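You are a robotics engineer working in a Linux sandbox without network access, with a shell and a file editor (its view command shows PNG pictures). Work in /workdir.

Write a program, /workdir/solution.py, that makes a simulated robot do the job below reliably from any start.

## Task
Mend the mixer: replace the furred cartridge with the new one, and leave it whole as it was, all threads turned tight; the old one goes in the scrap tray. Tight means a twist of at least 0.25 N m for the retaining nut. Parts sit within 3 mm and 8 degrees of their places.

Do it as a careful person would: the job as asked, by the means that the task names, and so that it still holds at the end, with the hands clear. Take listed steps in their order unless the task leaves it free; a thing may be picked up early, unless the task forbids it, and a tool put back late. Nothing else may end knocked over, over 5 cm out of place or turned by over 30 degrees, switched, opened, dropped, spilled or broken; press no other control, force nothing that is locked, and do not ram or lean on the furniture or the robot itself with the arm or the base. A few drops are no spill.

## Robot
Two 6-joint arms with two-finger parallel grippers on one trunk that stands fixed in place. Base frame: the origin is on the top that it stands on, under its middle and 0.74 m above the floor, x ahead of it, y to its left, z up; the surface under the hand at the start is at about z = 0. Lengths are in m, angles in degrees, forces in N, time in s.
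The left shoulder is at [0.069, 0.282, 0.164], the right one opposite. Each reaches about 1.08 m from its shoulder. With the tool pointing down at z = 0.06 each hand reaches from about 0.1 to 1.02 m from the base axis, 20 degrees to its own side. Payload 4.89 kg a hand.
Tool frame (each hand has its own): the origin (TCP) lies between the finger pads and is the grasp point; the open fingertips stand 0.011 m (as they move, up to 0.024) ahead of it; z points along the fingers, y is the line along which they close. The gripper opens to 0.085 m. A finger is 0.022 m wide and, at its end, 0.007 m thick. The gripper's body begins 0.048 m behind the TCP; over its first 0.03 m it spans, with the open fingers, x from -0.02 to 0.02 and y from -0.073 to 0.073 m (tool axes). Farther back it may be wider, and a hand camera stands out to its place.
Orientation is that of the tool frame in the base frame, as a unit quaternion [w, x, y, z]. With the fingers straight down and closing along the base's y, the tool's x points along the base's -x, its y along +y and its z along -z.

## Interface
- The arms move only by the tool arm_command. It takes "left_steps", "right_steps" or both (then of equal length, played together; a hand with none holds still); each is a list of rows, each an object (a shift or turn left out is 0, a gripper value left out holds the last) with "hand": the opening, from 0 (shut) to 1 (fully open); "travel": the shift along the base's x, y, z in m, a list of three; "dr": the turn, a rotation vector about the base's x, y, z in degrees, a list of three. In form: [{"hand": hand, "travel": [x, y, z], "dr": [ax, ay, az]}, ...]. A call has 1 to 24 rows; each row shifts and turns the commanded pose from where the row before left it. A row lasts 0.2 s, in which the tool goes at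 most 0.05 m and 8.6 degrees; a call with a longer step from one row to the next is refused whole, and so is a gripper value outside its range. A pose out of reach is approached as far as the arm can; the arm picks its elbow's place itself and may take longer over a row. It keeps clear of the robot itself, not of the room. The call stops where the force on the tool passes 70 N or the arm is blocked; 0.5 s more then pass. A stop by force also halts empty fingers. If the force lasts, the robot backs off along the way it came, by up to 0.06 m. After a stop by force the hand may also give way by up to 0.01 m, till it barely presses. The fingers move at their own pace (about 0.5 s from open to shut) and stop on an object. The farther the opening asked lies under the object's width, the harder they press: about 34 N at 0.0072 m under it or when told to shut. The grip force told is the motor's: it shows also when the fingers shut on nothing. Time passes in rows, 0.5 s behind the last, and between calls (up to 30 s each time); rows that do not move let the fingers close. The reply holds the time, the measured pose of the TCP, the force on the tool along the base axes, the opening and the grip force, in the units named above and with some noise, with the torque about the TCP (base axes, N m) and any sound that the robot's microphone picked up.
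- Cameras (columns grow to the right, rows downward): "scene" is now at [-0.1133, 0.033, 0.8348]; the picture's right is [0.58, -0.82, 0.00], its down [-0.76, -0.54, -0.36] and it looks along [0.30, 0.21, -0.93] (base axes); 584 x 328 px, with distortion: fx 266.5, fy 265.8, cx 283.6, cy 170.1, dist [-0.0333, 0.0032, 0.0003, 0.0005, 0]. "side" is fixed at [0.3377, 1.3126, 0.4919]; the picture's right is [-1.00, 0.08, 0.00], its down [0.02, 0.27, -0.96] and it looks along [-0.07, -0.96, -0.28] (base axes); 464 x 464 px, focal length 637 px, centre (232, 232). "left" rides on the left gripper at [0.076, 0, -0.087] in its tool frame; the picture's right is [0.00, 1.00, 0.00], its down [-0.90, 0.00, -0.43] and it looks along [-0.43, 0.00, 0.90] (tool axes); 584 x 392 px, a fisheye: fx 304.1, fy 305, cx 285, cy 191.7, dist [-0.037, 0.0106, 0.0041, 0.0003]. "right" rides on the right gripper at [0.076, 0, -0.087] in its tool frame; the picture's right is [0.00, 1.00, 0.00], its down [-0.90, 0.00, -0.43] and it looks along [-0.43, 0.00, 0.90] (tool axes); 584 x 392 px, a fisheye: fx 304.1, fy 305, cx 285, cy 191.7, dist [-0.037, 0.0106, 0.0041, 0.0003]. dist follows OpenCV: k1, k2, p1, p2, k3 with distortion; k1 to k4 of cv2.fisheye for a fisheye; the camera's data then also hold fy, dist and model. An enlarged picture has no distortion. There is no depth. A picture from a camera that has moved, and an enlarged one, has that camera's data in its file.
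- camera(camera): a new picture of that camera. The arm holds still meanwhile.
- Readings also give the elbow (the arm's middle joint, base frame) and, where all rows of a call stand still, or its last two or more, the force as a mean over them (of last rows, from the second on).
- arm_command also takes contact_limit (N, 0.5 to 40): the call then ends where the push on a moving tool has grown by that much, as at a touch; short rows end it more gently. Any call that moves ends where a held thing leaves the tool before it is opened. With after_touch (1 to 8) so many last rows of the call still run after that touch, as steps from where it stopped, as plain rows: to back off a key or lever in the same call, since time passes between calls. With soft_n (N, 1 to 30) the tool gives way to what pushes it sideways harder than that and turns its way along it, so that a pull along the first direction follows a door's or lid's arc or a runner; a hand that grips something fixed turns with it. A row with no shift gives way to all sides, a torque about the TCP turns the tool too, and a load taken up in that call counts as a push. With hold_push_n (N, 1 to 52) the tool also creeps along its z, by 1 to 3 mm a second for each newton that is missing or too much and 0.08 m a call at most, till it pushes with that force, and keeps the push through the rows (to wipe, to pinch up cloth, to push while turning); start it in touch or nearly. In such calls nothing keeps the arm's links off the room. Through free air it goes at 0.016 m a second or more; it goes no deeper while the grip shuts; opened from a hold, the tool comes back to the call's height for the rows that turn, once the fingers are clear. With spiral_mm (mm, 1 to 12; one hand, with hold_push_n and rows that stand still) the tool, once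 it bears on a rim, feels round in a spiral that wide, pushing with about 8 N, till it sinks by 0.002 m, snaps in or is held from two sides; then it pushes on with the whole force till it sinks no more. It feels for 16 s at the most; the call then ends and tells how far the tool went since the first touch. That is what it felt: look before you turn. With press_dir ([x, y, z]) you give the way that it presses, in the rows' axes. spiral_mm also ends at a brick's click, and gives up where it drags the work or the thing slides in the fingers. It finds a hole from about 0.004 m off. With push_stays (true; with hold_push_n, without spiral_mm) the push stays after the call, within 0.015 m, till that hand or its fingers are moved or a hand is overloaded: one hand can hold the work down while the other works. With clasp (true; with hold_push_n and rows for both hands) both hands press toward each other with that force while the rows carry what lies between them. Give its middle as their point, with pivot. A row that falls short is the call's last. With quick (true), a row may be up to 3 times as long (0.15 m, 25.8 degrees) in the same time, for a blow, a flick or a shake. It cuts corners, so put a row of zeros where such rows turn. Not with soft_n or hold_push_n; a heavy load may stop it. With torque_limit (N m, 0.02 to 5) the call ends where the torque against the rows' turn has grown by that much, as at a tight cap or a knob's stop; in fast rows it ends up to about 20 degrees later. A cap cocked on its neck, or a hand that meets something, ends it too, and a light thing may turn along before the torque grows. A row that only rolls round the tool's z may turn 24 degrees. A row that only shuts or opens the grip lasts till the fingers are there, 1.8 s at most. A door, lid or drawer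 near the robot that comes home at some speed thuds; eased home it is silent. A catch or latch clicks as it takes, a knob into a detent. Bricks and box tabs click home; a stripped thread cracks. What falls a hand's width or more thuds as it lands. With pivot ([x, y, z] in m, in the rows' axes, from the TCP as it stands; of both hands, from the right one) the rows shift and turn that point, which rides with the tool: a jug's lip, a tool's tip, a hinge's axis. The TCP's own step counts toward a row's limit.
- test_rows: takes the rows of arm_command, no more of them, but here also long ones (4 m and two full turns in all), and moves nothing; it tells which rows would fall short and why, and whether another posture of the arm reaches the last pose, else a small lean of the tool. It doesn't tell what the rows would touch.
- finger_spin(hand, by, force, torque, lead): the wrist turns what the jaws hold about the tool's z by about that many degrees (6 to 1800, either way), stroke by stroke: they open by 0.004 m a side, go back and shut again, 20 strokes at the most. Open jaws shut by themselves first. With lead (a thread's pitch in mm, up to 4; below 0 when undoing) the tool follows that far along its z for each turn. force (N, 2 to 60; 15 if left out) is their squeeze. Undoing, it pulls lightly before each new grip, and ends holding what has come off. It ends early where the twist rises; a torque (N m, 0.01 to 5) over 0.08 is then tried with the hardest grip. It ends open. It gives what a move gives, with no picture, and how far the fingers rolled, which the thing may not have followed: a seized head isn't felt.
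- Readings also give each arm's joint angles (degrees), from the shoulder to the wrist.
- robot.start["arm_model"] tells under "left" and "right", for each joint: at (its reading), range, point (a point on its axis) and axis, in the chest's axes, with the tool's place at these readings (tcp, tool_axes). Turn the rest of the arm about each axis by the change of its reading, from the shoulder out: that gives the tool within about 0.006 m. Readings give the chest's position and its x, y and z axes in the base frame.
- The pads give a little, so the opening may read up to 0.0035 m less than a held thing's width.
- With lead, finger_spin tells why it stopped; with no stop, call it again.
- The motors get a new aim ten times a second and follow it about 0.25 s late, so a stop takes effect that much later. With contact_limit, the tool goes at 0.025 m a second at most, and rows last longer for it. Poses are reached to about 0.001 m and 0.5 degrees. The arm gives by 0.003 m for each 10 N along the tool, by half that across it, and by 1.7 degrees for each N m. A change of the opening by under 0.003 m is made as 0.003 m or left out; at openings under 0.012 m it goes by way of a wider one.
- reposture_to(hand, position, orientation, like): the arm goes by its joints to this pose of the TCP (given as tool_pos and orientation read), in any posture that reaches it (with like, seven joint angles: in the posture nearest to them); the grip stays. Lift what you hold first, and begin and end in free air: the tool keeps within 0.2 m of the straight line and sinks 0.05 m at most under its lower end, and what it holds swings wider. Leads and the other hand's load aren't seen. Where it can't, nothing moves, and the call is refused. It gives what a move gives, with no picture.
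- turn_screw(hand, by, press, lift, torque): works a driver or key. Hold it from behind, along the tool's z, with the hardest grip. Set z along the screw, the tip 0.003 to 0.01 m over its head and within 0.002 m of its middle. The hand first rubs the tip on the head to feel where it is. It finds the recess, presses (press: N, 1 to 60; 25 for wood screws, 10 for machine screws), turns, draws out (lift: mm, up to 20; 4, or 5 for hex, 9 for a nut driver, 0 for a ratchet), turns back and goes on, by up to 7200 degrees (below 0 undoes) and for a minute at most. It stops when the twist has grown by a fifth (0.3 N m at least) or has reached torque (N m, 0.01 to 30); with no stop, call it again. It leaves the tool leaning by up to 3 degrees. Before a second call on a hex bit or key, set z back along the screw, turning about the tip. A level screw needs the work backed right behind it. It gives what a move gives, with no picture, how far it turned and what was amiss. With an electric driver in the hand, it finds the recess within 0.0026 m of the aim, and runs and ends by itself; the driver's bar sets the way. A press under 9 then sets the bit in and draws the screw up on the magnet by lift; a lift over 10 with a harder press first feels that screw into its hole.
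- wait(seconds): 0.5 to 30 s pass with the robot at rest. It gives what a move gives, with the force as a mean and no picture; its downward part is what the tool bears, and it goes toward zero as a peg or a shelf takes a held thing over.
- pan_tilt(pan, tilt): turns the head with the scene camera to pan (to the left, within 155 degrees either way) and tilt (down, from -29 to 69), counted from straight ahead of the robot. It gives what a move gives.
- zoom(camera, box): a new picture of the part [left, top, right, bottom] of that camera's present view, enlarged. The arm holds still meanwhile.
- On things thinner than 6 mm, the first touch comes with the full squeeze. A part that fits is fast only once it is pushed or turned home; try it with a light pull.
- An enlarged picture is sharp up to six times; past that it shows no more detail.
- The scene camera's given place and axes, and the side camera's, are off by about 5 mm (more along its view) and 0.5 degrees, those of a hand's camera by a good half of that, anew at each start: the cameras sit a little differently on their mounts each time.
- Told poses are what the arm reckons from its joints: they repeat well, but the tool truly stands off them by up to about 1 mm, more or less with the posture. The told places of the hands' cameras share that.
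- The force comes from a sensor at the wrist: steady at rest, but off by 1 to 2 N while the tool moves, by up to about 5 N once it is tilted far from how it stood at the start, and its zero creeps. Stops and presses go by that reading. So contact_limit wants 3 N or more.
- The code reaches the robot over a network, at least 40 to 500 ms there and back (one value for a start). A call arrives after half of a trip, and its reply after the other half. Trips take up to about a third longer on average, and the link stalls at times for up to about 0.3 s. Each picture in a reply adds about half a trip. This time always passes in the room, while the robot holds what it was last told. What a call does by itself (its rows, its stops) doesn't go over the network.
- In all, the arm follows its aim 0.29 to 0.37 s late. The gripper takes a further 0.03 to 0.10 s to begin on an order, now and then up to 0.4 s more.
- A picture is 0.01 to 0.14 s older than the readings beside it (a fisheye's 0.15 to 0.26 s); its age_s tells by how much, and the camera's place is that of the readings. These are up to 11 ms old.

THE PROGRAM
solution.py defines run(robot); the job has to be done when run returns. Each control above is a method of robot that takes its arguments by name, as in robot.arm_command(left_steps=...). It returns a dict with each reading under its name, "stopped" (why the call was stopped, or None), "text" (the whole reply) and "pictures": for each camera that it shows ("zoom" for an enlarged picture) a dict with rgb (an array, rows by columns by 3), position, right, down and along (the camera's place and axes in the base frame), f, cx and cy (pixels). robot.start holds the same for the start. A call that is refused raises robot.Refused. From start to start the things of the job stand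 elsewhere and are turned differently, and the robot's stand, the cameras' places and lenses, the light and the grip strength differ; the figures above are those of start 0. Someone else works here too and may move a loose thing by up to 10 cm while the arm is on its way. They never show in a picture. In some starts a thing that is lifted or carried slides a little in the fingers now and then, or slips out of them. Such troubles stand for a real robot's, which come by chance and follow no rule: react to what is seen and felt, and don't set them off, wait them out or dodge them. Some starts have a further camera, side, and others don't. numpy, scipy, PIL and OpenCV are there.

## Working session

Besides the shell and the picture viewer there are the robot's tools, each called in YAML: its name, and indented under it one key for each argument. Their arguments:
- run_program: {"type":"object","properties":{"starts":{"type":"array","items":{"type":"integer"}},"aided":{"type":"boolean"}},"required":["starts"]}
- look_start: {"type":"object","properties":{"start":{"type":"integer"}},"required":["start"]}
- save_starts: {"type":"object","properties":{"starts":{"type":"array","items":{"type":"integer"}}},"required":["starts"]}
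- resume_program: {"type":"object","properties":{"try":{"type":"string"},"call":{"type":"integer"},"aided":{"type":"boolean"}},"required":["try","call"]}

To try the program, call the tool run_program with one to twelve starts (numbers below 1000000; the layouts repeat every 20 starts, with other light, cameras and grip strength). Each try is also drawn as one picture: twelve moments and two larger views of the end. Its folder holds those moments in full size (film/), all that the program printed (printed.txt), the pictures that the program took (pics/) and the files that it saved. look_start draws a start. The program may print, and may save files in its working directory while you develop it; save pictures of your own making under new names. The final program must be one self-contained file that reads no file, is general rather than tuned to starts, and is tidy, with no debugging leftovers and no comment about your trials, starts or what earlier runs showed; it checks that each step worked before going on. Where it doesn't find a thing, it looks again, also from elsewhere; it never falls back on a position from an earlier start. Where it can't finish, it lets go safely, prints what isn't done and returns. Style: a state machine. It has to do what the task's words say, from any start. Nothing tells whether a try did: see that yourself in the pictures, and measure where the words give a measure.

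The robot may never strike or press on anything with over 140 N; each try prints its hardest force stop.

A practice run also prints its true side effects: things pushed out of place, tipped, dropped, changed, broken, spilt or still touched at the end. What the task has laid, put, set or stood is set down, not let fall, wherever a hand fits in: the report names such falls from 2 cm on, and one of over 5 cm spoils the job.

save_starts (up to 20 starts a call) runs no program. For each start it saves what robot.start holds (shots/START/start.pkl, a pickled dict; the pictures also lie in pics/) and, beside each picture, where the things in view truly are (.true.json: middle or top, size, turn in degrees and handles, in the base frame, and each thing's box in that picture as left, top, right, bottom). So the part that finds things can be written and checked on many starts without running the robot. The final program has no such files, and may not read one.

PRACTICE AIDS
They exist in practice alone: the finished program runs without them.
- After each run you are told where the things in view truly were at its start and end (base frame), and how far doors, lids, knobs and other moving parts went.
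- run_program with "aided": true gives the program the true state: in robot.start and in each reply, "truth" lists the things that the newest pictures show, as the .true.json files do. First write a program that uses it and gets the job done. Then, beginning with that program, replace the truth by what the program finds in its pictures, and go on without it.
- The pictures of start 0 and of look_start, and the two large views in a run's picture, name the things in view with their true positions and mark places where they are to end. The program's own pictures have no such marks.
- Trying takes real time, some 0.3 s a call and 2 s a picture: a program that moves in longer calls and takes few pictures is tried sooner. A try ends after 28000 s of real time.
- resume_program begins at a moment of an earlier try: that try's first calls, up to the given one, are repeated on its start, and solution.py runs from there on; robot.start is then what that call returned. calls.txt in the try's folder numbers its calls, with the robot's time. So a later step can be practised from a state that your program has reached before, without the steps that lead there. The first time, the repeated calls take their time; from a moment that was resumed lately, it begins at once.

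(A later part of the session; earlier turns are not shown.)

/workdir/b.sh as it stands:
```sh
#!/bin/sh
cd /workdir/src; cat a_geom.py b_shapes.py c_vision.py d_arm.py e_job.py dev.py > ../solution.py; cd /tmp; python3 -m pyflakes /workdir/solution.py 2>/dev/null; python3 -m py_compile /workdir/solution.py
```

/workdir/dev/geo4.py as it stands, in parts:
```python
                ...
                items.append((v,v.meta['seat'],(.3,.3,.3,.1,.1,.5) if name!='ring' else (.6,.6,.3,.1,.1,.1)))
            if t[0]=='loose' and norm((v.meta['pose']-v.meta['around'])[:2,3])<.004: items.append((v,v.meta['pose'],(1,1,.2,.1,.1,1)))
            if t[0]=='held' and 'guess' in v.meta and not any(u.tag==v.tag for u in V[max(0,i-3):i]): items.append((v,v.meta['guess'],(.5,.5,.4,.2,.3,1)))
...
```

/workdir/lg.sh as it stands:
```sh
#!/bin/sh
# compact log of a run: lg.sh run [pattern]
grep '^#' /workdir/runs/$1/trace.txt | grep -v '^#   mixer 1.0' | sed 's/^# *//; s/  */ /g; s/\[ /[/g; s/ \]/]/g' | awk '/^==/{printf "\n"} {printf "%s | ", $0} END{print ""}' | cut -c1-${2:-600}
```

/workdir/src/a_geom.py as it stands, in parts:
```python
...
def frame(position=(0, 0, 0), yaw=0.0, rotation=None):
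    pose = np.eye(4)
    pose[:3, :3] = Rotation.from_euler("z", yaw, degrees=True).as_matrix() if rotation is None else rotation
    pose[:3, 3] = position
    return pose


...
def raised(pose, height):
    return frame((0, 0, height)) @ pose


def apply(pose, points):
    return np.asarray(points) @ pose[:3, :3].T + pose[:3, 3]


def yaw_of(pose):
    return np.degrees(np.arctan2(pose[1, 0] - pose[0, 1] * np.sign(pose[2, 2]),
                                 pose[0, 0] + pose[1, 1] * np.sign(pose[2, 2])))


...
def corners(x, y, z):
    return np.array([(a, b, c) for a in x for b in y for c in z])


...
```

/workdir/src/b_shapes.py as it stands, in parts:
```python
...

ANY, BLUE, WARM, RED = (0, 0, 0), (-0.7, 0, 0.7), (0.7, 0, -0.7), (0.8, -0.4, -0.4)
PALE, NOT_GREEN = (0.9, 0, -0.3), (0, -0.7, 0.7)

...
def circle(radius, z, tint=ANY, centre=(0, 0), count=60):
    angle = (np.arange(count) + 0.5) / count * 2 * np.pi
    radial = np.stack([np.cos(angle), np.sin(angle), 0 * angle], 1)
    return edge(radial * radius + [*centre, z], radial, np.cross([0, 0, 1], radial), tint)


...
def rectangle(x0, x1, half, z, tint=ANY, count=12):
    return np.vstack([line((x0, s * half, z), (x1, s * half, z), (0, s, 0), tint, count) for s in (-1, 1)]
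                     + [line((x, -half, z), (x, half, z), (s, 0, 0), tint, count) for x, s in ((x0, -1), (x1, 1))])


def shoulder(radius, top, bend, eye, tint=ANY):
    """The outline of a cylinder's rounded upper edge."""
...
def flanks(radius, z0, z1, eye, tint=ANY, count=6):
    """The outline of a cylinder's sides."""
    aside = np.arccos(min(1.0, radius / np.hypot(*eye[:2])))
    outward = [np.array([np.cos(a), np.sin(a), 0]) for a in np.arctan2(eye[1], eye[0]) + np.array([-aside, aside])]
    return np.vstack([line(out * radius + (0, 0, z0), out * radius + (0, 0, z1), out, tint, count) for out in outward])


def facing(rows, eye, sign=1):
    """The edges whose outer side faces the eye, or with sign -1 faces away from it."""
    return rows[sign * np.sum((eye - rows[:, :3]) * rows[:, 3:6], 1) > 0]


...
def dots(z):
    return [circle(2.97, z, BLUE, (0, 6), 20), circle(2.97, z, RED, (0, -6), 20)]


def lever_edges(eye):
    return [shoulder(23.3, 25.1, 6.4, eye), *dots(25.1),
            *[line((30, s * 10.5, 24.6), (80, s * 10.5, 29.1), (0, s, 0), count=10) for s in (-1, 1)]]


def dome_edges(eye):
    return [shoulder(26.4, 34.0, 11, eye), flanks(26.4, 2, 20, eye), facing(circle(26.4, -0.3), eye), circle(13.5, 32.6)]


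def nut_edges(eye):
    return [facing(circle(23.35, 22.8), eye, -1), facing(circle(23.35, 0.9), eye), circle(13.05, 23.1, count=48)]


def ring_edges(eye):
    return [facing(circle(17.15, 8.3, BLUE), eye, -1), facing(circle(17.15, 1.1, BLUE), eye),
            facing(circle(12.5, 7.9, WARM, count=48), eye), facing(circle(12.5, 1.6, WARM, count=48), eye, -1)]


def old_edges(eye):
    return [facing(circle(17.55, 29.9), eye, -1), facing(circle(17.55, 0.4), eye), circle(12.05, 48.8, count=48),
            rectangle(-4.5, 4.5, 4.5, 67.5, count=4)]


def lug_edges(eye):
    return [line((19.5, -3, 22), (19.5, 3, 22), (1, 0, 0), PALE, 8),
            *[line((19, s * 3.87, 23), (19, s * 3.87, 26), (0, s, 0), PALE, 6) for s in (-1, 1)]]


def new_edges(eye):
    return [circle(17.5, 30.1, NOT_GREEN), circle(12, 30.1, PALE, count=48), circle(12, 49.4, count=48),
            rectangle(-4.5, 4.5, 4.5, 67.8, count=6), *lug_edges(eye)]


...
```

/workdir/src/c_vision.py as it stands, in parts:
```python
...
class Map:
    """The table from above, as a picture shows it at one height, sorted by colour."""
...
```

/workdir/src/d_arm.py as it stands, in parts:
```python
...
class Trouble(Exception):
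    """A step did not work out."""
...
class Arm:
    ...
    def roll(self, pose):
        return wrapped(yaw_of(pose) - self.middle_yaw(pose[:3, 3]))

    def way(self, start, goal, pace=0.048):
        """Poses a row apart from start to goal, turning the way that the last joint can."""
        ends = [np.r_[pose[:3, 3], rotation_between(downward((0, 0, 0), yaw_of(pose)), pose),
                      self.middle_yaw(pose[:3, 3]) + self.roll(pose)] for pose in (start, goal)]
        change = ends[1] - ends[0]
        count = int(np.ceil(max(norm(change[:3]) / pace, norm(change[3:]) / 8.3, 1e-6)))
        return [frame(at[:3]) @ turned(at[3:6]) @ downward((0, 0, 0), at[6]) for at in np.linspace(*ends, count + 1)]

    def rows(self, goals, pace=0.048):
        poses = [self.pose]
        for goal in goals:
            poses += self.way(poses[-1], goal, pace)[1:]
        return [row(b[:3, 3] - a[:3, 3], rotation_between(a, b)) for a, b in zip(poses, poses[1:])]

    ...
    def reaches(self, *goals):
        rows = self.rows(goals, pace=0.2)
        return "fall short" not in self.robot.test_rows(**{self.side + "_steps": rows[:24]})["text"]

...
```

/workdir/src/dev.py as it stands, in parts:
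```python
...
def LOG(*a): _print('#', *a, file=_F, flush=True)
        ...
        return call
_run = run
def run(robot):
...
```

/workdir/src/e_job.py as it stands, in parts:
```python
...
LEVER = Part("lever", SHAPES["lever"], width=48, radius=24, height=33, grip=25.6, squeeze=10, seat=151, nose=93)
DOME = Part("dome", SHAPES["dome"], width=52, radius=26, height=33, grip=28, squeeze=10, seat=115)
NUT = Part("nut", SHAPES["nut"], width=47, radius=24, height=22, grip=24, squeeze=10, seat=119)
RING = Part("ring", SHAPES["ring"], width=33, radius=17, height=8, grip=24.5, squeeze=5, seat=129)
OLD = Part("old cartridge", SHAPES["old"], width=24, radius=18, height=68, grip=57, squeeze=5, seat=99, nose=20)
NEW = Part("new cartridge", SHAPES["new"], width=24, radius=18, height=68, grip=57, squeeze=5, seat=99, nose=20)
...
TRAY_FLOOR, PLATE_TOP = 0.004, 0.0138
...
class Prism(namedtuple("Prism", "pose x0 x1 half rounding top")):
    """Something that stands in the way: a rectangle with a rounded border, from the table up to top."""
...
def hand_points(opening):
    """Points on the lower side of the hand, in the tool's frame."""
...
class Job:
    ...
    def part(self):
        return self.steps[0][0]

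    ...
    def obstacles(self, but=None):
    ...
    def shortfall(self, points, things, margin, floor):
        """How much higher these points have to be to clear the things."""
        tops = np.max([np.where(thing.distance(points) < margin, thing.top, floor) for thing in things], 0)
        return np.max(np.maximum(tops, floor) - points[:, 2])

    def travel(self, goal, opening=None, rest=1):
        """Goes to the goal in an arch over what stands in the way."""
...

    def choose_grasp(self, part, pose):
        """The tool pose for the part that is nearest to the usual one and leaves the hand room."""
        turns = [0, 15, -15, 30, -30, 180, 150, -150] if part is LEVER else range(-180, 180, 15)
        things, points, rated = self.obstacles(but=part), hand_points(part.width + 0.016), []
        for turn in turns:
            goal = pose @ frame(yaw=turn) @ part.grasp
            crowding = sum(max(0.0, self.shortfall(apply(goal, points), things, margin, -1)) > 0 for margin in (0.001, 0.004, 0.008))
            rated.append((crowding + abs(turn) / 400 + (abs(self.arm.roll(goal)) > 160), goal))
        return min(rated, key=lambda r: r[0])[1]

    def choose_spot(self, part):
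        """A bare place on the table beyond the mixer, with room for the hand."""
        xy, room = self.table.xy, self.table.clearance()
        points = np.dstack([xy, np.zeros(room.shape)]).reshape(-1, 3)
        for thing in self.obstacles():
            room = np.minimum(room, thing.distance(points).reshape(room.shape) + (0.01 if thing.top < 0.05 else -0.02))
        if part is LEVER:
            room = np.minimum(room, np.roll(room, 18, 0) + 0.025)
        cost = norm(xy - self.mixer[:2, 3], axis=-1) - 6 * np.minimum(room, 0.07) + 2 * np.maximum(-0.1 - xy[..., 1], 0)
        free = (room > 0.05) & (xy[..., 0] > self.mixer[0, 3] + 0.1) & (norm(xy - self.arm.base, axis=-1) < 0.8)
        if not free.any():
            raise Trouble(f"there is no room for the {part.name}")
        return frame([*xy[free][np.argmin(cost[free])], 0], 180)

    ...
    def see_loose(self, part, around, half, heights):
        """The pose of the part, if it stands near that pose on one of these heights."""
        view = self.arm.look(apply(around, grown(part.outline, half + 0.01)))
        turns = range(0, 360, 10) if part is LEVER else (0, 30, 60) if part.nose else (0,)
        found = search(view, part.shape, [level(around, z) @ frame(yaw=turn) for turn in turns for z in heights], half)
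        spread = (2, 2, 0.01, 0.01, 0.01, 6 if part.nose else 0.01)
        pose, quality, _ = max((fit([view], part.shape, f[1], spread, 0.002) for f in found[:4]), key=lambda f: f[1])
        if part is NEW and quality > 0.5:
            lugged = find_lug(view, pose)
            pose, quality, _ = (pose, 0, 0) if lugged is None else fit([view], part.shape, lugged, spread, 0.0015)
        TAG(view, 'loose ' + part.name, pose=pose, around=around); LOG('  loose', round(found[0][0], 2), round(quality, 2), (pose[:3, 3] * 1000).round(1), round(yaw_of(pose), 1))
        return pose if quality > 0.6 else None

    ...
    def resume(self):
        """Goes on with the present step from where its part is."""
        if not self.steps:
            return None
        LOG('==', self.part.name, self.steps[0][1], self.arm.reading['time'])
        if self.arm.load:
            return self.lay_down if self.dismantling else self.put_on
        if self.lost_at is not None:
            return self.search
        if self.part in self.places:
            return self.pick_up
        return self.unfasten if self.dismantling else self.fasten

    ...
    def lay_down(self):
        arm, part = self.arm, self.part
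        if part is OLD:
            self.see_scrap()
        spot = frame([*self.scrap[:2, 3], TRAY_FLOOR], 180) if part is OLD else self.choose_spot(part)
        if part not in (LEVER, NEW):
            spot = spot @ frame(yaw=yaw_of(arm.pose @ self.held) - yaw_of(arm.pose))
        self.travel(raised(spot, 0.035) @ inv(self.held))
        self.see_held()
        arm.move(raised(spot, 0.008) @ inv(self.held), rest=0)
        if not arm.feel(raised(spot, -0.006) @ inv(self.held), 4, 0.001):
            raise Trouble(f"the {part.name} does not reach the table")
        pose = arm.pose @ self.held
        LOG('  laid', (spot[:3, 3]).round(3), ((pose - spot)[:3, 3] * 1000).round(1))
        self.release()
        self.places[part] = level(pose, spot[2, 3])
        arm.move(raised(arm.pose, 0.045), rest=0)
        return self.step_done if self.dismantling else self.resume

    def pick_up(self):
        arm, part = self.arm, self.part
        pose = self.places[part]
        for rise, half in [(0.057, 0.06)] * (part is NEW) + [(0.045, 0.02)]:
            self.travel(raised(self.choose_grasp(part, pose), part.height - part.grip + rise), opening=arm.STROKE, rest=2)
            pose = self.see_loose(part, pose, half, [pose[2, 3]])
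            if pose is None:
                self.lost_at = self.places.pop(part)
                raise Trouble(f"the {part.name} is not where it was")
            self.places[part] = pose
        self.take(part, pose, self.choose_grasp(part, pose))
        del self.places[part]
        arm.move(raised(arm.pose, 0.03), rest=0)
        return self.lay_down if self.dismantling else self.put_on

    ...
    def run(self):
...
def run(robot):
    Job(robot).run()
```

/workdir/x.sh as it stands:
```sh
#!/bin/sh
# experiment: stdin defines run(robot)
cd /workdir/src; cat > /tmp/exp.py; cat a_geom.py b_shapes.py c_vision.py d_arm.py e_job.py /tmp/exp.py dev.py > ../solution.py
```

```bash
cd /workdir/dev; sed -i "s/v.meta\['pose'\]-v.meta\['around'\]/v.meta['pose']-v.meta.get('around',v.meta['pose'])/" geo4.py; python3 geo4.py ring,old,new 022_start0,022_start7,024_start0,024_start1,024_start2,024_start7
```

```text
ring {'r': 17.2, 'z': 7.96, 'z0': 0.93, 'ri': 12.47, 'zi': 7.1, 'zi0': 1.37}
   seated 8 [-0.11 -0.16  0.28  0.03 -0.12  0.    0.91] [0.06 0.35 0.15 0.06 0.08 0.   0.04] minq 0.83
   loose 4 [-0.2   0.   -0.   -0.   -0.    0.02  1.  ] [0.02 0.02 0.   0.   0.   0.01 0.  ] minq 0.99
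   held 7 [-0.19  0.07 -0.2  -0.09  0.22  0.    0.94] [0.23 0.13 0.24 0.2  0.41 0.   0.02] minq 0.9
old {'r': 17.48, 'z': 30.73, 'z0': 1.91, 'n': 12.01, 'nz': 49.57, 's': 4.49, 'sz': 68.04}
   seated 5 [-0.2  -0.04  0.23 -0.08  0.15  0.47  0.82] [0.06 0.09 0.05 0.04 0.08 0.24 0.07] minq 0.72
   held 3 [-0.44 -0.32 -1.35  0.04 -1.09  0.93  0.83] [0.4  0.14 1.67 0.05 1.54 1.73 0.01] minq 0.82
new {'r': 17.58, 'z': 30.2, 'n0': 11.99, 'n': 12.02, 'nz': 49.37, 's': 4.45, 'sz': 67.82, 'lz': 22.19, 'lw': 3.85}
   seated 4 [-0.03 -0.14  0.16 -0.07  0.05 -0.07  0.98] [0.18 0.15 0.05 0.02 0.07 0.33 0.01] minq 0.97
   loose 5 [ 0.01  0.01 -0.   -0.    0.   -0.01  0.92] [0.01 0.01 0.   0.   0.   0.03 0.03] minq 0.87
   held 3 [ 0.22  0.07 -0.02  0.13 -0.11  0.07  0.82] [0.05 0.13 0.36 0.04 0.14 0.2  0.05] minq 0.77
```

```bash
cd /workdir; python3 - <<'E'
import re
s=open('src/b_shapes.py').read()
a=s.index('def lever_edges');b=s.index('def lug_edges')
s=s[:a]+'''def lever_edges(eye):
    return [shoulder(24, 24.7, 6.8, eye), *dots(25.2)]


def dome_edges(eye):
    return [shoulder(26.45, 36, 12.5, eye), flanks(26.45, 2, 20, eye), facing(circle(26.45, 0.1), eye), circle(13.5, 33.6)]


def nut_edges(eye):
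    return [facing(circle(23.4, 22.4), eye, -1), facing(circle(23.4, 0.65), eye), circle(13.05, 22.65, count=48)]


def ring_edges(eye):
    return [facing(circle(17.2, 7.95), eye, -1), facing(circle(17.2, 0.95), eye),
            facing(circle(12.5, 7.1, count=48), eye), facing(circle(12.5, 1.35, count=48), eye, -1)]


def old_edges(eye):
    return [facing(circle(17.5, 30.2), eye, -1), facing(circle(17.5, 0.5), eye), circle(12, 49.3, count=48),
            rectangle(-4.5, 4.5, 4.5, 67.8, count=4)]


'''+s[b:]
s=s.replace('circle(17.5, 30.1, NOT_GREEN), circle(12, 30.1, PALE','circle(17.55, 30.2, NOT_GREEN), circle(12, 30.2, PALE').replace('(19.5, -3, 22), (19.5, 3, 22)','(19.5, -3, 22.2), (19.5, 3, 22.2)')
s=s.replace('''ANY, BLUE, WARM, RED = (0, 0, 0), (-0.7, 0, 0.7), (0.7, 0, -0.7), (0.8, -0.4, -0.4)
PALE, NOT_GREEN = (0.9, 0, -0.3), (0, -0.7, 0.7)''','''ANY, BLUE, RED, PALE, NOT_GREEN = (0, 0, 0), (-0.7, 0, 0.7), (0.8, -0.4, -0.4), (0.9, 0, -0.3), (0, -0.7, 0.7)''')
s=s.replace('circle(2.97, z','circle(2.95, z')
open('src/b_shapes.py','w').write(s)

s=open('src/e_job.py').read()
a=s.index('    def choose_grasp');b=s.index('    def choose_spot')
s=s[:a]+'''    def choose(self, options, part):
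        """Of these tool poses, each with its cost, the best that is in reach and leaves the open hand room."""
        things, points = self.obstacles(but=part), hand_points(part.width + 0.016)
        costs = [cost + (abs(self.arm.roll(goal)) > 160)
                 + sum(self.shortfall(apply(goal, points), things, margin, -0.01) > 0 for margin in (0.001, 0.004, 0.008))
                 for cost, goal in options]
        for k in np.argsort(costs)[:25]:
            if self.arm.reaches(raised(options[k][1], 0.06), options[k][1]):
                return options[k][1]
        raise Trouble(f"the arm does not reach far enough for the {part.name}")

    def choose_grasp(self, part, pose):
        turns = (0, 15, -15, 30, -30, 180, 150, -150) if part is LEVER else range(-180, 180, 15)
        return self.choose([(abs(turn) / 400, pose @ frame(yaw=turn) @ part.grasp) for turn in turns], part)

'''+s[b:]
s=s.replace('''        spot = frame([*self.scrap[:2, 3], TRAY_FLOOR], 180) if part is OLD else self.choose_spot(part)
        if part not in (LEVER, NEW):
            spot = spot @ frame(yaw=yaw_of(arm.pose @ self.held) - yaw_of(arm.pose))
''','''        spot = frame([*self.scrap[:2, 3], TRAY_FLOOR], 180) if part is OLD else self.choose_spot(part)
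        if part not in (LEVER, NEW):
            spot = spot @ frame(yaw=yaw_of(arm.pose @ self.held) - yaw_of(arm.pose))
        shifts = corners((-0.025, 0, 0.025), (-0.025, 0, 0.025), (0,)) if part is OLD else np.zeros((1, 3))
        turns = (0,) if part is LEVER else (0, 45, -45, 90, -90)
        spot = self.choose([(10 * norm(shift) + abs(turn) / 400, frame(shift) @ spot @ frame(yaw=turn) @ inv(self.held))
                            for shift in shifts for turn in turns], part) @ self.held
''')
s=s.replace('''        return pose if quality > 0.6 else None''','''        return pose if quality > (0.6 if half < 0.1 else 0.4) else None''')
s=s.replace('''        for rise, half in [(0.057, 0.06)] * (part is NEW) + [(0.045, 0.02)]:
            self.travel(raised(self.choose_grasp(part, pose), part.height - part.grip + rise), opening=arm.STROKE, rest=2)''','''        for rise, half in [(0.057, 0.06)] * (part is NEW) + [(0.06, 0.02)]:
            self.travel(raised(self.choose_grasp(part, pose), part.height - part.grip + rise), opening=arm.STROKE, rest=2)''')
s=s.replace('''        LOG('==', self.part.name, self.steps[0][1], self.arm.reading['time'])''','''        LOG('==', self.part.name, self.steps[0][1], self.arm.reading['time'], 'call', self.robot.n); SAVE(self)''')
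open('src/e_job.py','w').write(s)

s=open('src/d_arm.py').read()
s=s.replace('''        rows = self.rows(goals, pace=0.2)
        return "fall short" not in self.robot.test_rows(**{self.side + "_steps": rows[:24]})["text"]''','''        """Whether the arm can go through the goals."""
        rows = self.rows(goals, pace=0.1, swing=45)
        return "fall short" not in self.robot.test_rows(**{self.side + "_steps": rows})["text"]''')
s=s.replace('def way(self, start, goal, pace=0.048):','def way(self, start, goal, pace=0.048, swing=8.3):').replace('norm(change[3:]) / 8.3','norm(change[3:]) / swing')
s=s.replace('def rows(self, goals, pace=0.048):','def rows(self, goals, pace=0.048, swing=8.3):').replace('self.way(poses[-1], goal, pace)','self.way(poses[-1], goal, pace, swing)')
open('src/d_arm.py','w').write(s)

s=open('src/dev.py').read()
s=s.replace('''_run = run''','''_PARTS = {p.name: p for p in (LEVER, DOME, NUT, RING, OLD, NEW)}
class _P(pickle.Pickler):
    def persistent_id(s, o):
        if isinstance(o, Part): return o.name
        if isinstance(o, Map): return ('map', o.__dict__)
        if isinstance(o, Prism): return ('prism', tuple(o))
class _U(pickle.Unpickler):
    def persistent_load(s, i):
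        if isinstance(i, str): return _PARTS[i]
        if i[0] == 'prism': return Prism(*i[1])
        m = Map.__new__(Map); m.__dict__ = i[1]; return m
def SAVE(job):
    import gzip
    d = {k: v for k, v in job.__dict__.items() if k not in ('robot', 'left', 'arm') and not callable(v)}
    with gzip.open(f'state{job.robot.n}.pkl', 'wb') as f: _P(f).dump((d, job.arm.mount, job.arm.told_mount, job.arm.load))
def RESTORE(robot):
    import gzip, io, base64
    job = Job(robot); d, job.arm.mount, job.arm.told_mount, job.arm.load = _U(io.BytesIO(gzip.decompress(base64.b64decode(_STATE)))).load()
    job.__dict__.update(d); robot.n = _CALL + 2; return job
_run = run''')
open('src/dev.py','w').write(s)
E
cat > rs.sh <<'E'
#!/bin/sh
# rs.sh run call [< code that defines run(robot), may use RESTORE(robot)]
cd /workdir
{ echo "_CALL=$2"; echo "_STATE='$(base64 -w0 runs/$1/state$2.pkl)'"; if [ "$3" = x ]; then cat; else printf 'def run(robot):\n    job = RESTORE(robot); job.park = job.resume; job.run()\n'; fi; } | ./x.sh
E
chmod +x rs.sh; ./b.sh
```

```text
(no output)
```

run_program:
  starts: [1,7,3,4,5,6]
  aided: true

```text
start 1: the program ran to its end; ended at 416 s after 257 calls; force stops 0; side effects: none; picture: runs/026_start1/film.png
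truly, at the start (base frame, m): guest room mixer middle [0.233, 0.008, 0.064], turned -94.0 degrees; new cartridge middle [0.205, 0.232, 0.038], turned -98.0 degrees; dome cover middle [0.257, 0.007, 0.131], turned -94.0 degrees; tap lever middle [0.223, 0.009, 0.167], turned -94.0 degrees; scrap top [0.25, -0.311, 0.004], turned -85.0 degrees; plant bay light switch middle [0.41, -0.555, 0.344], turned to 18.0 degrees (shut 0.0, open 18.0); mixer leaflet middle [0.497, 0.277, 0.133], turned -90.0 degrees; scrap tray middle [0.25, -0.311, 0.015], turned -85.0 degrees
truly, at the end (base frame, m): guest room mixer middle [0.232, 0.008, 0.064], turned -96.0 degrees; new cartridge middle [0.255, 0.007, 0.133], turned -96.0 degrees; dome cover middle [0.256, 0.006, 0.131], turned -96.0 degrees; tap lever middle [0.222, 0.01, 0.169], turned -96.0 degrees; furred cartridge middle [0.247, -0.312, 0.038], turned -45.0 degrees; scrap top [0.25, -0.311, 0.004], turned -85.0 degrees; spares tray middle [0.206, 0.232, 0.006], turned -98.0 degrees; scrap tray middle [0.25, -0.311, 0.015], turned -85.0 degrees; mixer leaflet middle [0.514, 0.284, 0.133], turned -87.0 degrees
truly, parts that move: plant bay light switch turns from 0 (shut) to 18 (open) degrees: 18 at the start, 18 to 18 on the way, 18 at the end

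start 7: the program ran to its end; ended at 370 s after 252 calls; force stops 0; side effects: none; picture: runs/026_start7/film.png
truly, at the start (base frame, m): guest room mixer middle [0.223, 0.057, 0.064], turned -95.0 degrees; new cartridge middle [0.281, 0.402, 0.038], turned -75.0 degrees; dome cover middle [0.247, 0.055, 0.131], turned -95.0 degrees; tap lever middle [0.214, 0.058, 0.167], turned -95.0 degrees; scrap top [0.309, -0.146, 0.004], turned -56.0 degrees; plant bay light switch middle [0.46, -0.455, 0.344], turned to 18.0 degrees (shut 0.0, open 18.0); mixer leaflet middle [0.557, 0.447, 0.133], turned -94.0 degrees; scrap tray middle [0.309, -0.146, 0.015], turned -56.0 degrees; spares tray middle [0.282, 0.402, 0.006], turned -75.0 degrees
truly, at the end (base frame, m): guest room mixer middle [0.223, 0.057, 0.064], turned -96.0 degrees; new cartridge middle [0.246, 0.054, 0.133], turned -96.0 degrees; dome cover middle [0.247, 0.054, 0.131], turned -97.0 degrees; tap lever middle [0.213, 0.058, 0.169], turned -97.0 degrees; furred cartridge middle [0.304, -0.145, 0.038], turned -89.0 degrees; scrap top [0.309, -0.146, 0.004], turned -56.0 degrees; scrap tray middle [0.309, -0.146, 0.015], turned -56.0 degrees; spares tray middle [0.282, 0.402, 0.006], turned -75.0 degrees
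truly, parts that move: plant bay light switch turns from 0 (shut) to 18 (open) degrees: 18 at the start, 18 to 18 on the way, 18 at the end

start 3: the program ran to its end; ended at 341 s after 247 calls; force stops 0; side effects: none; picture: runs/026_start3/film.png
truly, at the start (base frame, m): guest room mixer middle [0.187, 0.075, 0.064], turned -146.0 degrees; new cartridge middle [0.313, 0.3, 0.038], turned -94.0 degrees; dome cover middle [0.201, 0.055, 0.131], turned -146.0 degrees; tap lever middle [0.182, 0.083, 0.167], turned -146.0 degrees; scrap top [0.32, -0.199, 0.004], turned -115.0 degrees; plant bay light switch middle [0.46, -0.455, 0.344], turned to 18.0 degrees (shut 0.0, open 18.0); scrap tray middle [0.32, -0.199, 0.015], turned -115.0 degrees; mixer leaflet middle [0.601, 0.358, 0.133], turned -90.0 degrees
truly, at the end (base frame, m): guest room mixer middle [0.187, 0.074, 0.064], turned -147.0 degrees; new cartridge middle [0.2, 0.055, 0.133], turned -147.0 degrees; dome cover middle [0.201, 0.054, 0.131], turned -147.0 degrees; tap lever middle [0.182, 0.082, 0.167], turned -146.0 degrees; furred cartridge middle [0.318, -0.2, 0.038], turned -90.0 degrees; scrap top [0.32, -0.199, 0.004], turned -115.0 degrees; spares tray middle [0.315, 0.3, 0.006], turned -94.0 degrees; scrap tray middle [0.32, -0.199, 0.015], turned -115.0 degrees; shampoo miniature middle [0.0, -0.26, 0.009], turned -91.0 degrees
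truly, parts that move: plant bay light switch turns from 0 (shut) to 18 (open) degrees: 18 at the start, 18 to 18 on the way, 18 at the end; teal welcome box front wall turns from 90 (shut) to 0 (open) degrees: -0 at the start, -0 to -0 on the way, -0 at the end; teal welcome box left side turns from 90 (shut) to 0 (open) degrees: 0 at the start, 0 to 0 on the way, 0 at the end; teal welcome box left front ear turns from 90 (shut) to 0 (open) degrees: 0 at the start, 0 to 0 on the way, 0 at the end

start 4: the program ran to its end; ended at 385 s after 265 calls; force stops 0; side effects: none; picture: runs/026_start4/film.png
truly, at the start (base frame, m): guest room mixer middle [0.256, 0.053, 0.064], turned -76.0 degrees; new cartridge middle [0.302, 0.371, 0.038], turned -82.0 degrees; dome cover middle [0.279, 0.058, 0.131], turned -76.0 degrees; tap lever middle [0.246, 0.05, 0.167], turned -76.0 degrees; scrap top [0.326, -0.187, 0.004], turned -108.0 degrees; plant bay light switch middle [0.46, -0.455, 0.344], turned to 18.0 degrees (shut 0.0, open 18.0); mixer leaflet middle [0.588, 0.357, 0.133], turned -92.0 degrees; scrap tray middle [0.326, -0.187, 0.015], turned -108.0 degrees
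truly, at the end (base frame, m): guest room mixer middle [0.256, 0.052, 0.064], turned -76.0 degrees; new cartridge middle [0.278, 0.058, 0.133], turned -76.0 degrees; dome cover middle [0.279, 0.058, 0.131], turned -76.0 degrees; tap lever middle [0.246, 0.05, 0.167], turned -76.0 degrees; furred cartridge middle [0.323, -0.188, 0.038], turned -90.0 degrees; scrap top [0.326, -0.187, 0.004], turned -108.0 degrees; scrap tray middle [0.326, -0.187, 0.015], turned -108.0 degrees; spares tray middle [0.303, 0.371, 0.006], turned -82.0 degrees
truly, parts that move: plant bay light switch turns from 0 (shut) to 18 (open) degrees: 18 at the start, 18 to 18 on the way, 18 at the end
the nut has left the fingers

start 5: the program ran to its end; ended at 151 s after 88 calls; force stops 0; side effects: none; picture: runs/026_start5/film.png
truly, at the start (base frame, m): guest room mixer middle [0.199, 0.091, 0.064], turned -82.0 degrees; new cartridge middle [0.308, 0.402, 0.038], turned -122.0 degrees; dome cover middle [0.223, 0.095, 0.131], turned -82.0 degrees; tap lever middle [0.189, 0.09, 0.167], turned -82.0 degrees; scrap top [0.297, -0.192, 0.004], turned -97.0 degrees; mixer leaflet middle [0.557, 0.447, 0.133], turned -95.0 degrees; plant bay light switch middle [0.46, -0.455, 0.344], turned to 18.0 degrees (shut 0.0, open 18.0)
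truly, at the end (base frame, m): guest room mixer middle [0.199, 0.091, 0.064], turned -82.0 degrees; new cartridge middle [0.308, 0.402, 0.038], turned -122.0 degrees; thrust ring middle [0.223, 0.095, 0.133], turned -82.0 degrees; retaining nut middle [0.223, 0.094, 0.134], turned -12.0 degrees; dome cover middle [0.383, 0.056, 0.016], turned -90.0 degrees; tap lever middle [0.29, -0.04, 0.016], turned -90.0 degrees; furred cartridge middle [0.222, 0.094, 0.133], turned -82.0 degrees; scrap top [0.297, -0.192, 0.004], turned -97.0 degrees; scrap tray middle [0.297, -0.192, 0.015], turned -97.0 degrees; spares tray middle [0.309, 0.401, 0.006], turned -122.0 degrees
truly, parts that move: plant bay light switch turns from 0 (shut) to 18 (open) degrees: 18 at the start, 18 to 18 on the way, 18 at the end
the nut has left the fingers
RuntimeError: lost

start 6: the program ran to its end; ended at 349 s after 250 calls; force stops 0; side effects: none; picture: runs/026_start6/film.png
truly, at the start (base frame, m): guest room mixer middle [0.224, -0.001, 0.064], turned -122.0 degrees; new cartridge middle [0.256, 0.309, 0.038], turned -72.0 degrees; dome cover middle [0.244, -0.014, 0.131], turned -122.0 degrees; tap lever middle [0.216, 0.004, 0.167], turned -122.0 degrees; scrap top [0.363, -0.214, 0.004], turned -113.0 degrees; plant bay light switch middle [0.46, -0.505, 0.344], turned to 18.0 degrees (shut 0.0, open 18.0); mixer leaflet middle [0.492, 0.42, 0.133], turned -93.0 degrees; scrap tray middle [0.363, -0.214, 0.015], turned -113.0 degrees
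truly, at the end (base frame, m): guest room mixer middle [0.224, -0.001, 0.064], turned -123.0 degrees; new cartridge middle [0.243, -0.014, 0.133], turned -123.0 degrees; dome cover middle [0.244, -0.014, 0.131], turned -122.0 degrees; tap lever middle [0.216, 0.004, 0.167], turned -123.0 degrees; furred cartridge middle [0.363, -0.216, 0.038], turned -90.0 degrees; scrap top [0.363, -0.214, 0.004], turned -113.0 degrees; scrap tray middle [0.363, -0.214, 0.015], turned -113.0 degrees; spares tray middle [0.257, 0.309, 0.006], turned -72.0 degrees; shampoo miniature middle [0.0, -0.31, 0.009], turned -91.0 degrees; tape carton middle [0.26, -0.41, 0.021], turned -79.0 degrees
truly, parts that move: plant bay light switch turns from 0 (shut) to 18 (open) degrees: 18 at the start, 18 to 18 on the way, 18 at the end
```

```bash
cd /workdir; for n in 1 7 3 4 6; do ./lg.sh 026_start$n | grep -E 'lever on|dome on|!!|cartridge on' | cut -c1-420; done; ./lg.sh 026_start5 | tail -3; grep -B3 -A6 'left the tool' runs/026_start4/trace.txt runs/026_start5/trace.txt -h | cut -c1-220
```

```text
== new cartridge on 197.1 call 119 | loose 0.77 0.87 [206.2 231.8 4.] 172.5 | loose 0.87 0.94 [206.4 231.9 4.] 172.4 | held 0.82 [0.09 0.5 0.4] [0.1 0. -0.1] | seat True [0.2 0.3 0.5] [-0.5 -0.5 1.2] | seated 0.94 [-0.1 -0.5 0.64] [0. 0.2 0.2] | 
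== dome on 333.4 call 204 | loose 0.8 0.9 [423.7 12.3 -0.] -134.9 | held 0.95 [-0.04 -0.12 -1.96] [0.3 0.2 -0.] | seat True [0.3 0.1 1.9] [0.3 -0.5 1.6] | pressed ['snap'] [-5.1 -6.6 25.5] 115.4 | seated 0.92 [0.08 -0.03 0.58] [0.1 -0.3 -0.] | 
== lever on 370.9 call 228 | loose 0.92 0.87 [444.7 -59.8 -0.] -180.0 | mixer 0.77 [0.2 -0.33 0.15] 0.01 | held 1.0 [-0.02 -0.13 -0.18] [-0. 0.2 0.1] | seat True [-0.3 0.3 1.5] [0.2 -0.2 1.] | pressed [] [-1.7 -6.1 29.7] 144.1 | seated 0.99 [0.06 -0.43 1.85] [0. 0.4 -0.3] | done 414.9 | 
== new cartridge on 182.0 call 120 | loose 0.75 0.79 [255.9 420.6 4.] -158.3 | loose 0.86 0.93 [255.7 420.4 4.] -158.3 | held 0.8 [0.04 -0.62 -0.18] [0.1 0.2 -0.] | seat True [0.3 0.2 0.2] [0.1 -0.2 1.3] | seated 0.96 [-0.25 -0.47 0.37] [0. 0.1 0.1] | 
== dome on 300.8 call 201 | loose 0.78 0.89 [400.3 -19.6 -0.] -179.8 | held 0.97 [0.16 -0.41 0.07] [-0.2 0.3 -0.] | seat True [-0.1 0.1 1.7] [1.2 0.3 0.7] | pressed ['snap'] [-2.4 -5.6 14.6] 115.2 | seated 0.94 [-0.26 -0.02 -0.16] [0. -0.1 0.] | 
== lever on 330.4 call 223 | loose 0.88 0.76 [351.8 187.6 -0.] 179.9 | mixer 0.73 [-0.11 -0.2 0.16] 0.03 | held 1.0 [0.38 1.2 -0.56] [-0.1 0.2 -0.7] | seat True [-0.3 0.2 1.6] [0.4 -0.7 1.1] | pressed [] [-0.9 -7.1 34.2] 146.6 | seated 0.93 [-0.15 -0.22 1.49] [0.1 0.1 -0.7] | done 369.2 | 
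== new cartridge on 167.8 call 118 | loose 0.82 0.92 [314.9 300.1 4.] 175.6 | loose 0.9 0.94 [314.6 300. 4.] 175.7 | held 0.89 [-0.38 0.08 0.1] [0. 0.2 0.1] | seat True [0. -0. -0.1] [-0.3 -0.5 1.2] | seated 0.95 [0.24 0.02 -0.04] [-0. 0.1 -0.5] | 
== dome on 280.9 call 200 | loose 0.84 0.89 [319.8 148.5 -0.] 179.8 | held 0.95 [0.21 -0.27 -0.21] [0.1 0.1 -0.] | seat True [0. -0.3 1.4] [-0.1 -1.3 1.6] | pressed ['snap'] [-2.2 -6. 18.8] 115.0 | seated 0.91 [-0.33 -0.03 -0.48] [-0.2 -0. -0.] | 
== lever on 310.9 call 223 | loose 0.9 0.75 [329. -60.1 -0.] 179.9 | mixer 0.78 [0.04 -0.02 0.04] -0.01 | held 1.0 [0.24 0.22 -0.15] [0.2 -0. -0.2] | seat True [0.1 0.4 1.4] [-0.5 -0.6 1.] | pressed ['snap'] [-6.5 -5.8 21.7] 150.7 | mixer 0.98 [0.05 0.23 -0.13] -0.01 | seated 0.96 [-0.09 0.02 -0.25] [0. -0.1 0.4] | done 340.3 | 
== nut off 74.4 call 52 | seated 0.91 [-0.06 -0.1 0.03] [-0.1 0.1 -0.] | !! Slipped('the nut has left the fingers') | the nut has left the fingers | 
== new cartridge on 194.3 call 131 | loose 0.82 0.91 [302.8 370.5 4.] -172.1 | loose 0.88 0.91 [303. 370.7 4.] -172.2 | held 0.83 [-0.21 0.27 -0.1] [0.1 0.2 -0.2] | seat True [0.2 0.4 0.1] [0.4 -0.7 0.3] | seated 0.95 [-0.23 -0.15 0.46] [0. 0. 0.1] | 
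== dome on 317.3 call 215 | loose 0.8 0.94 [400.2 167.8 0.] 179.7 | held 0.94 [-0.13 -0.18 0.41] [-0. 0. -0.] | seat True [0.3 0.1 1.8] [0.6 0.8 1.6] | pressed ['snap'] [-3. -5.4 18.2] 115.3 | seated 0.89 [-0.01 -0.04 0.2] [-0. -0.3 0.] | 
== lever on 348.6 call 238 | loose 0.92 0.8 [400.1 -60.2 -0.] -180.0 | mixer 0.75 [-0.19 -0.1 -0.13] -0.03 | held 0.96 [0.33 -0.22 0.23] [0.5 -0. 0.] | seat True [-0.1 0.1 1.5] [-0.3 -0.1 0.7] | pressed ['snap'] [-4.1 -4.9 24.] 146.7 | seated 0.95 [-0.23 0.15 -0.48] [0.2 -0. -0.2] | done 384.2 | 
== new cartridge on 170.8 call 119 | loose 0.77 0.89 [257.1 309. 4.] -161.3 | loose 0.88 0.98 [257.1 309.1 4.] -161.6 | held 0.8 [-0.08 -0.05 0.1] [-0.1 -0.1 0.3] | seat True [0.4 0.3 -0.1] [0.6 0.1 0.8] | seated 0.95 [-0.04 -0.22 0.53] [0. 0.2 -0.2] | 
== dome on 282.8 call 199 | loose 0.85 0.88 [404.3 47.6 -0.] 179.6 | held 0.92 [0.41 -0.39 -0.28] [-0.5 -0.1 -0.] | seat True [0. 0.3 1.6] [0.2 -0.5 0.8] | pressed ['snap'] [-4.4 -5.5 22.9] 115.0 | seated 0.9 [0.18 0.05 0.36] [0.1 -0.3 -0.] | 
== lever on 314.7 call 223 | loose 0.91 0.8 [344. 111.8 -0.] -179.8 | mixer 0.76 [0.16 0.12 0.14] 0.03 | held 1.0 [0.11 -0.26 -0.41] [-0. -0.2 0.2] | seat True [0.5 0. 1.7] [0.2 -0.5 -0.1] | pressed ['snap'] [-5.1 -6.5 23.2] 145.2 | mixer 0.97 [-0.2 -0.16 -0.07] -0.04 | seated 0.95 [-0.08 0.02 0.07] [0.1 0.3 -0.5] | done 348.7 | 
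== dome off 57.1 call 36 | seated 0.88 [-0.26 0.01 -0.31] [0.1 0. 0.] | pull -4.7 0.1435 ['pop', 'snap'] | pull -12.1 0.1435 ['pop', 'snap'] | pull -15.6 0.1435 ['pop', 'snap'] | pull -18.9 0.1435 ['pop', 'snap'] | pull 0.0 0.1507 ['pop', 'snap', 'pop'] | held 0.92 [-0.06 0.31 0.01] [0. 0.2 -0.] | laid [0.384 0.056 0.] [0. 0.2 0.6] | 
== nut off 87.2 call 56 | seated 0.91 [0.1 -0.01 0.3] [-0. 0. -0.] | !! Slipped('the nut has left the fingers') | the nut has left the fingers | 
== nut off 141.8 call 83 | loose 0.49 0.4 [283.5 96.1 13.8] -180.0 | Traceback (most recent call last): | RuntimeError: lost | 
  81 test_ro r n=4 d=[ 169.1  -46.  -176.5] r=[  0.6   0.  -80.9]  
        >> every row is in reach
  82 arm_com r n=13 d=[ 169.1  -46.  -141.5] r=[  0.6   0.1 -80.9]   -> t=131.2 p=[0.4142, 0.0213, 0.1099] j6=21.1 F=[0.6, -0.1, -0.8] M=[0.0, 0.07, 0.01] w=0.0365 g=0.1
        STOP stopped in row 10 (right hand): the held thing left the tool; the commanded pose is now the measured one
        >> heard: thud
        true retaining nut [0.401, 0.094, 0.011] yaw 129.0 tilt 0
# !! Slipped('the nut has left the fingers')
# the nut has left the fingers
# == nut off 131.2 call 82
  83 arm_com r n=4 d=[ 0.   0.  90.1] r=[  0.   -0.1 -16.4] [85.0]  -> t=132.9 p=[0.414, 0.0213, 0.2005] j6=37.5 F=[1.2, 0.1, -0.3] M=[-0.01, 0.15, -0.01] w=0.0851 g=0.1
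--
  82 arm_com r n=7 d=[ 0.  0. 12.] r=[-0. -0. -0.]  contact_limit=8 -> t=140.5 p=[0.2238, 0.0942, 0.1618] j6=-137.6 F=[0.2, -0.1, -1.2] M=[0.0, 0.02, -0.03] w=0.0472 g=56.7
        true retaining nut [0.223, 0.094, 0.148] yaw -12.0 tilt 0
  83 arm_com r n=1 d=[ 0.   0.  38.2] r=[ 0. -0. -0.]   -> t=141.8 p=[0.2239, 0.0943, 0.2005] j6=-137.6 F=[0.0, -0.1, -0.3] M=[0.02, -0.02, -0.02] w=0.0369 g=0.0
        STOP stopped in row 1 (right hand): the held thing left the tool; the commanded pose is now the measured one
        true thrust ring [0.223, 0.095, 0.133] yaw -82.0 tilt 0
        true retaining nut [0.223, 0.094, 0.134] yaw -12.0 tilt 0
# !! Slipped('the nut has left the fingers')
# the nut has left the fingers
# == nut off 141.8 call 83
  84 arm_com r n=24 d=[ 0.   0.  -0.5] r=[   0.5   -0.2 -195.7] [85.0]  -> t=147.6 p=[0.2236, 0.0943, 0.2004] j6=58.0 F=[0.2, -0.1, -0.1] M=[0.01, 0.05, -0.04] w=0.0853 g=0.1
```

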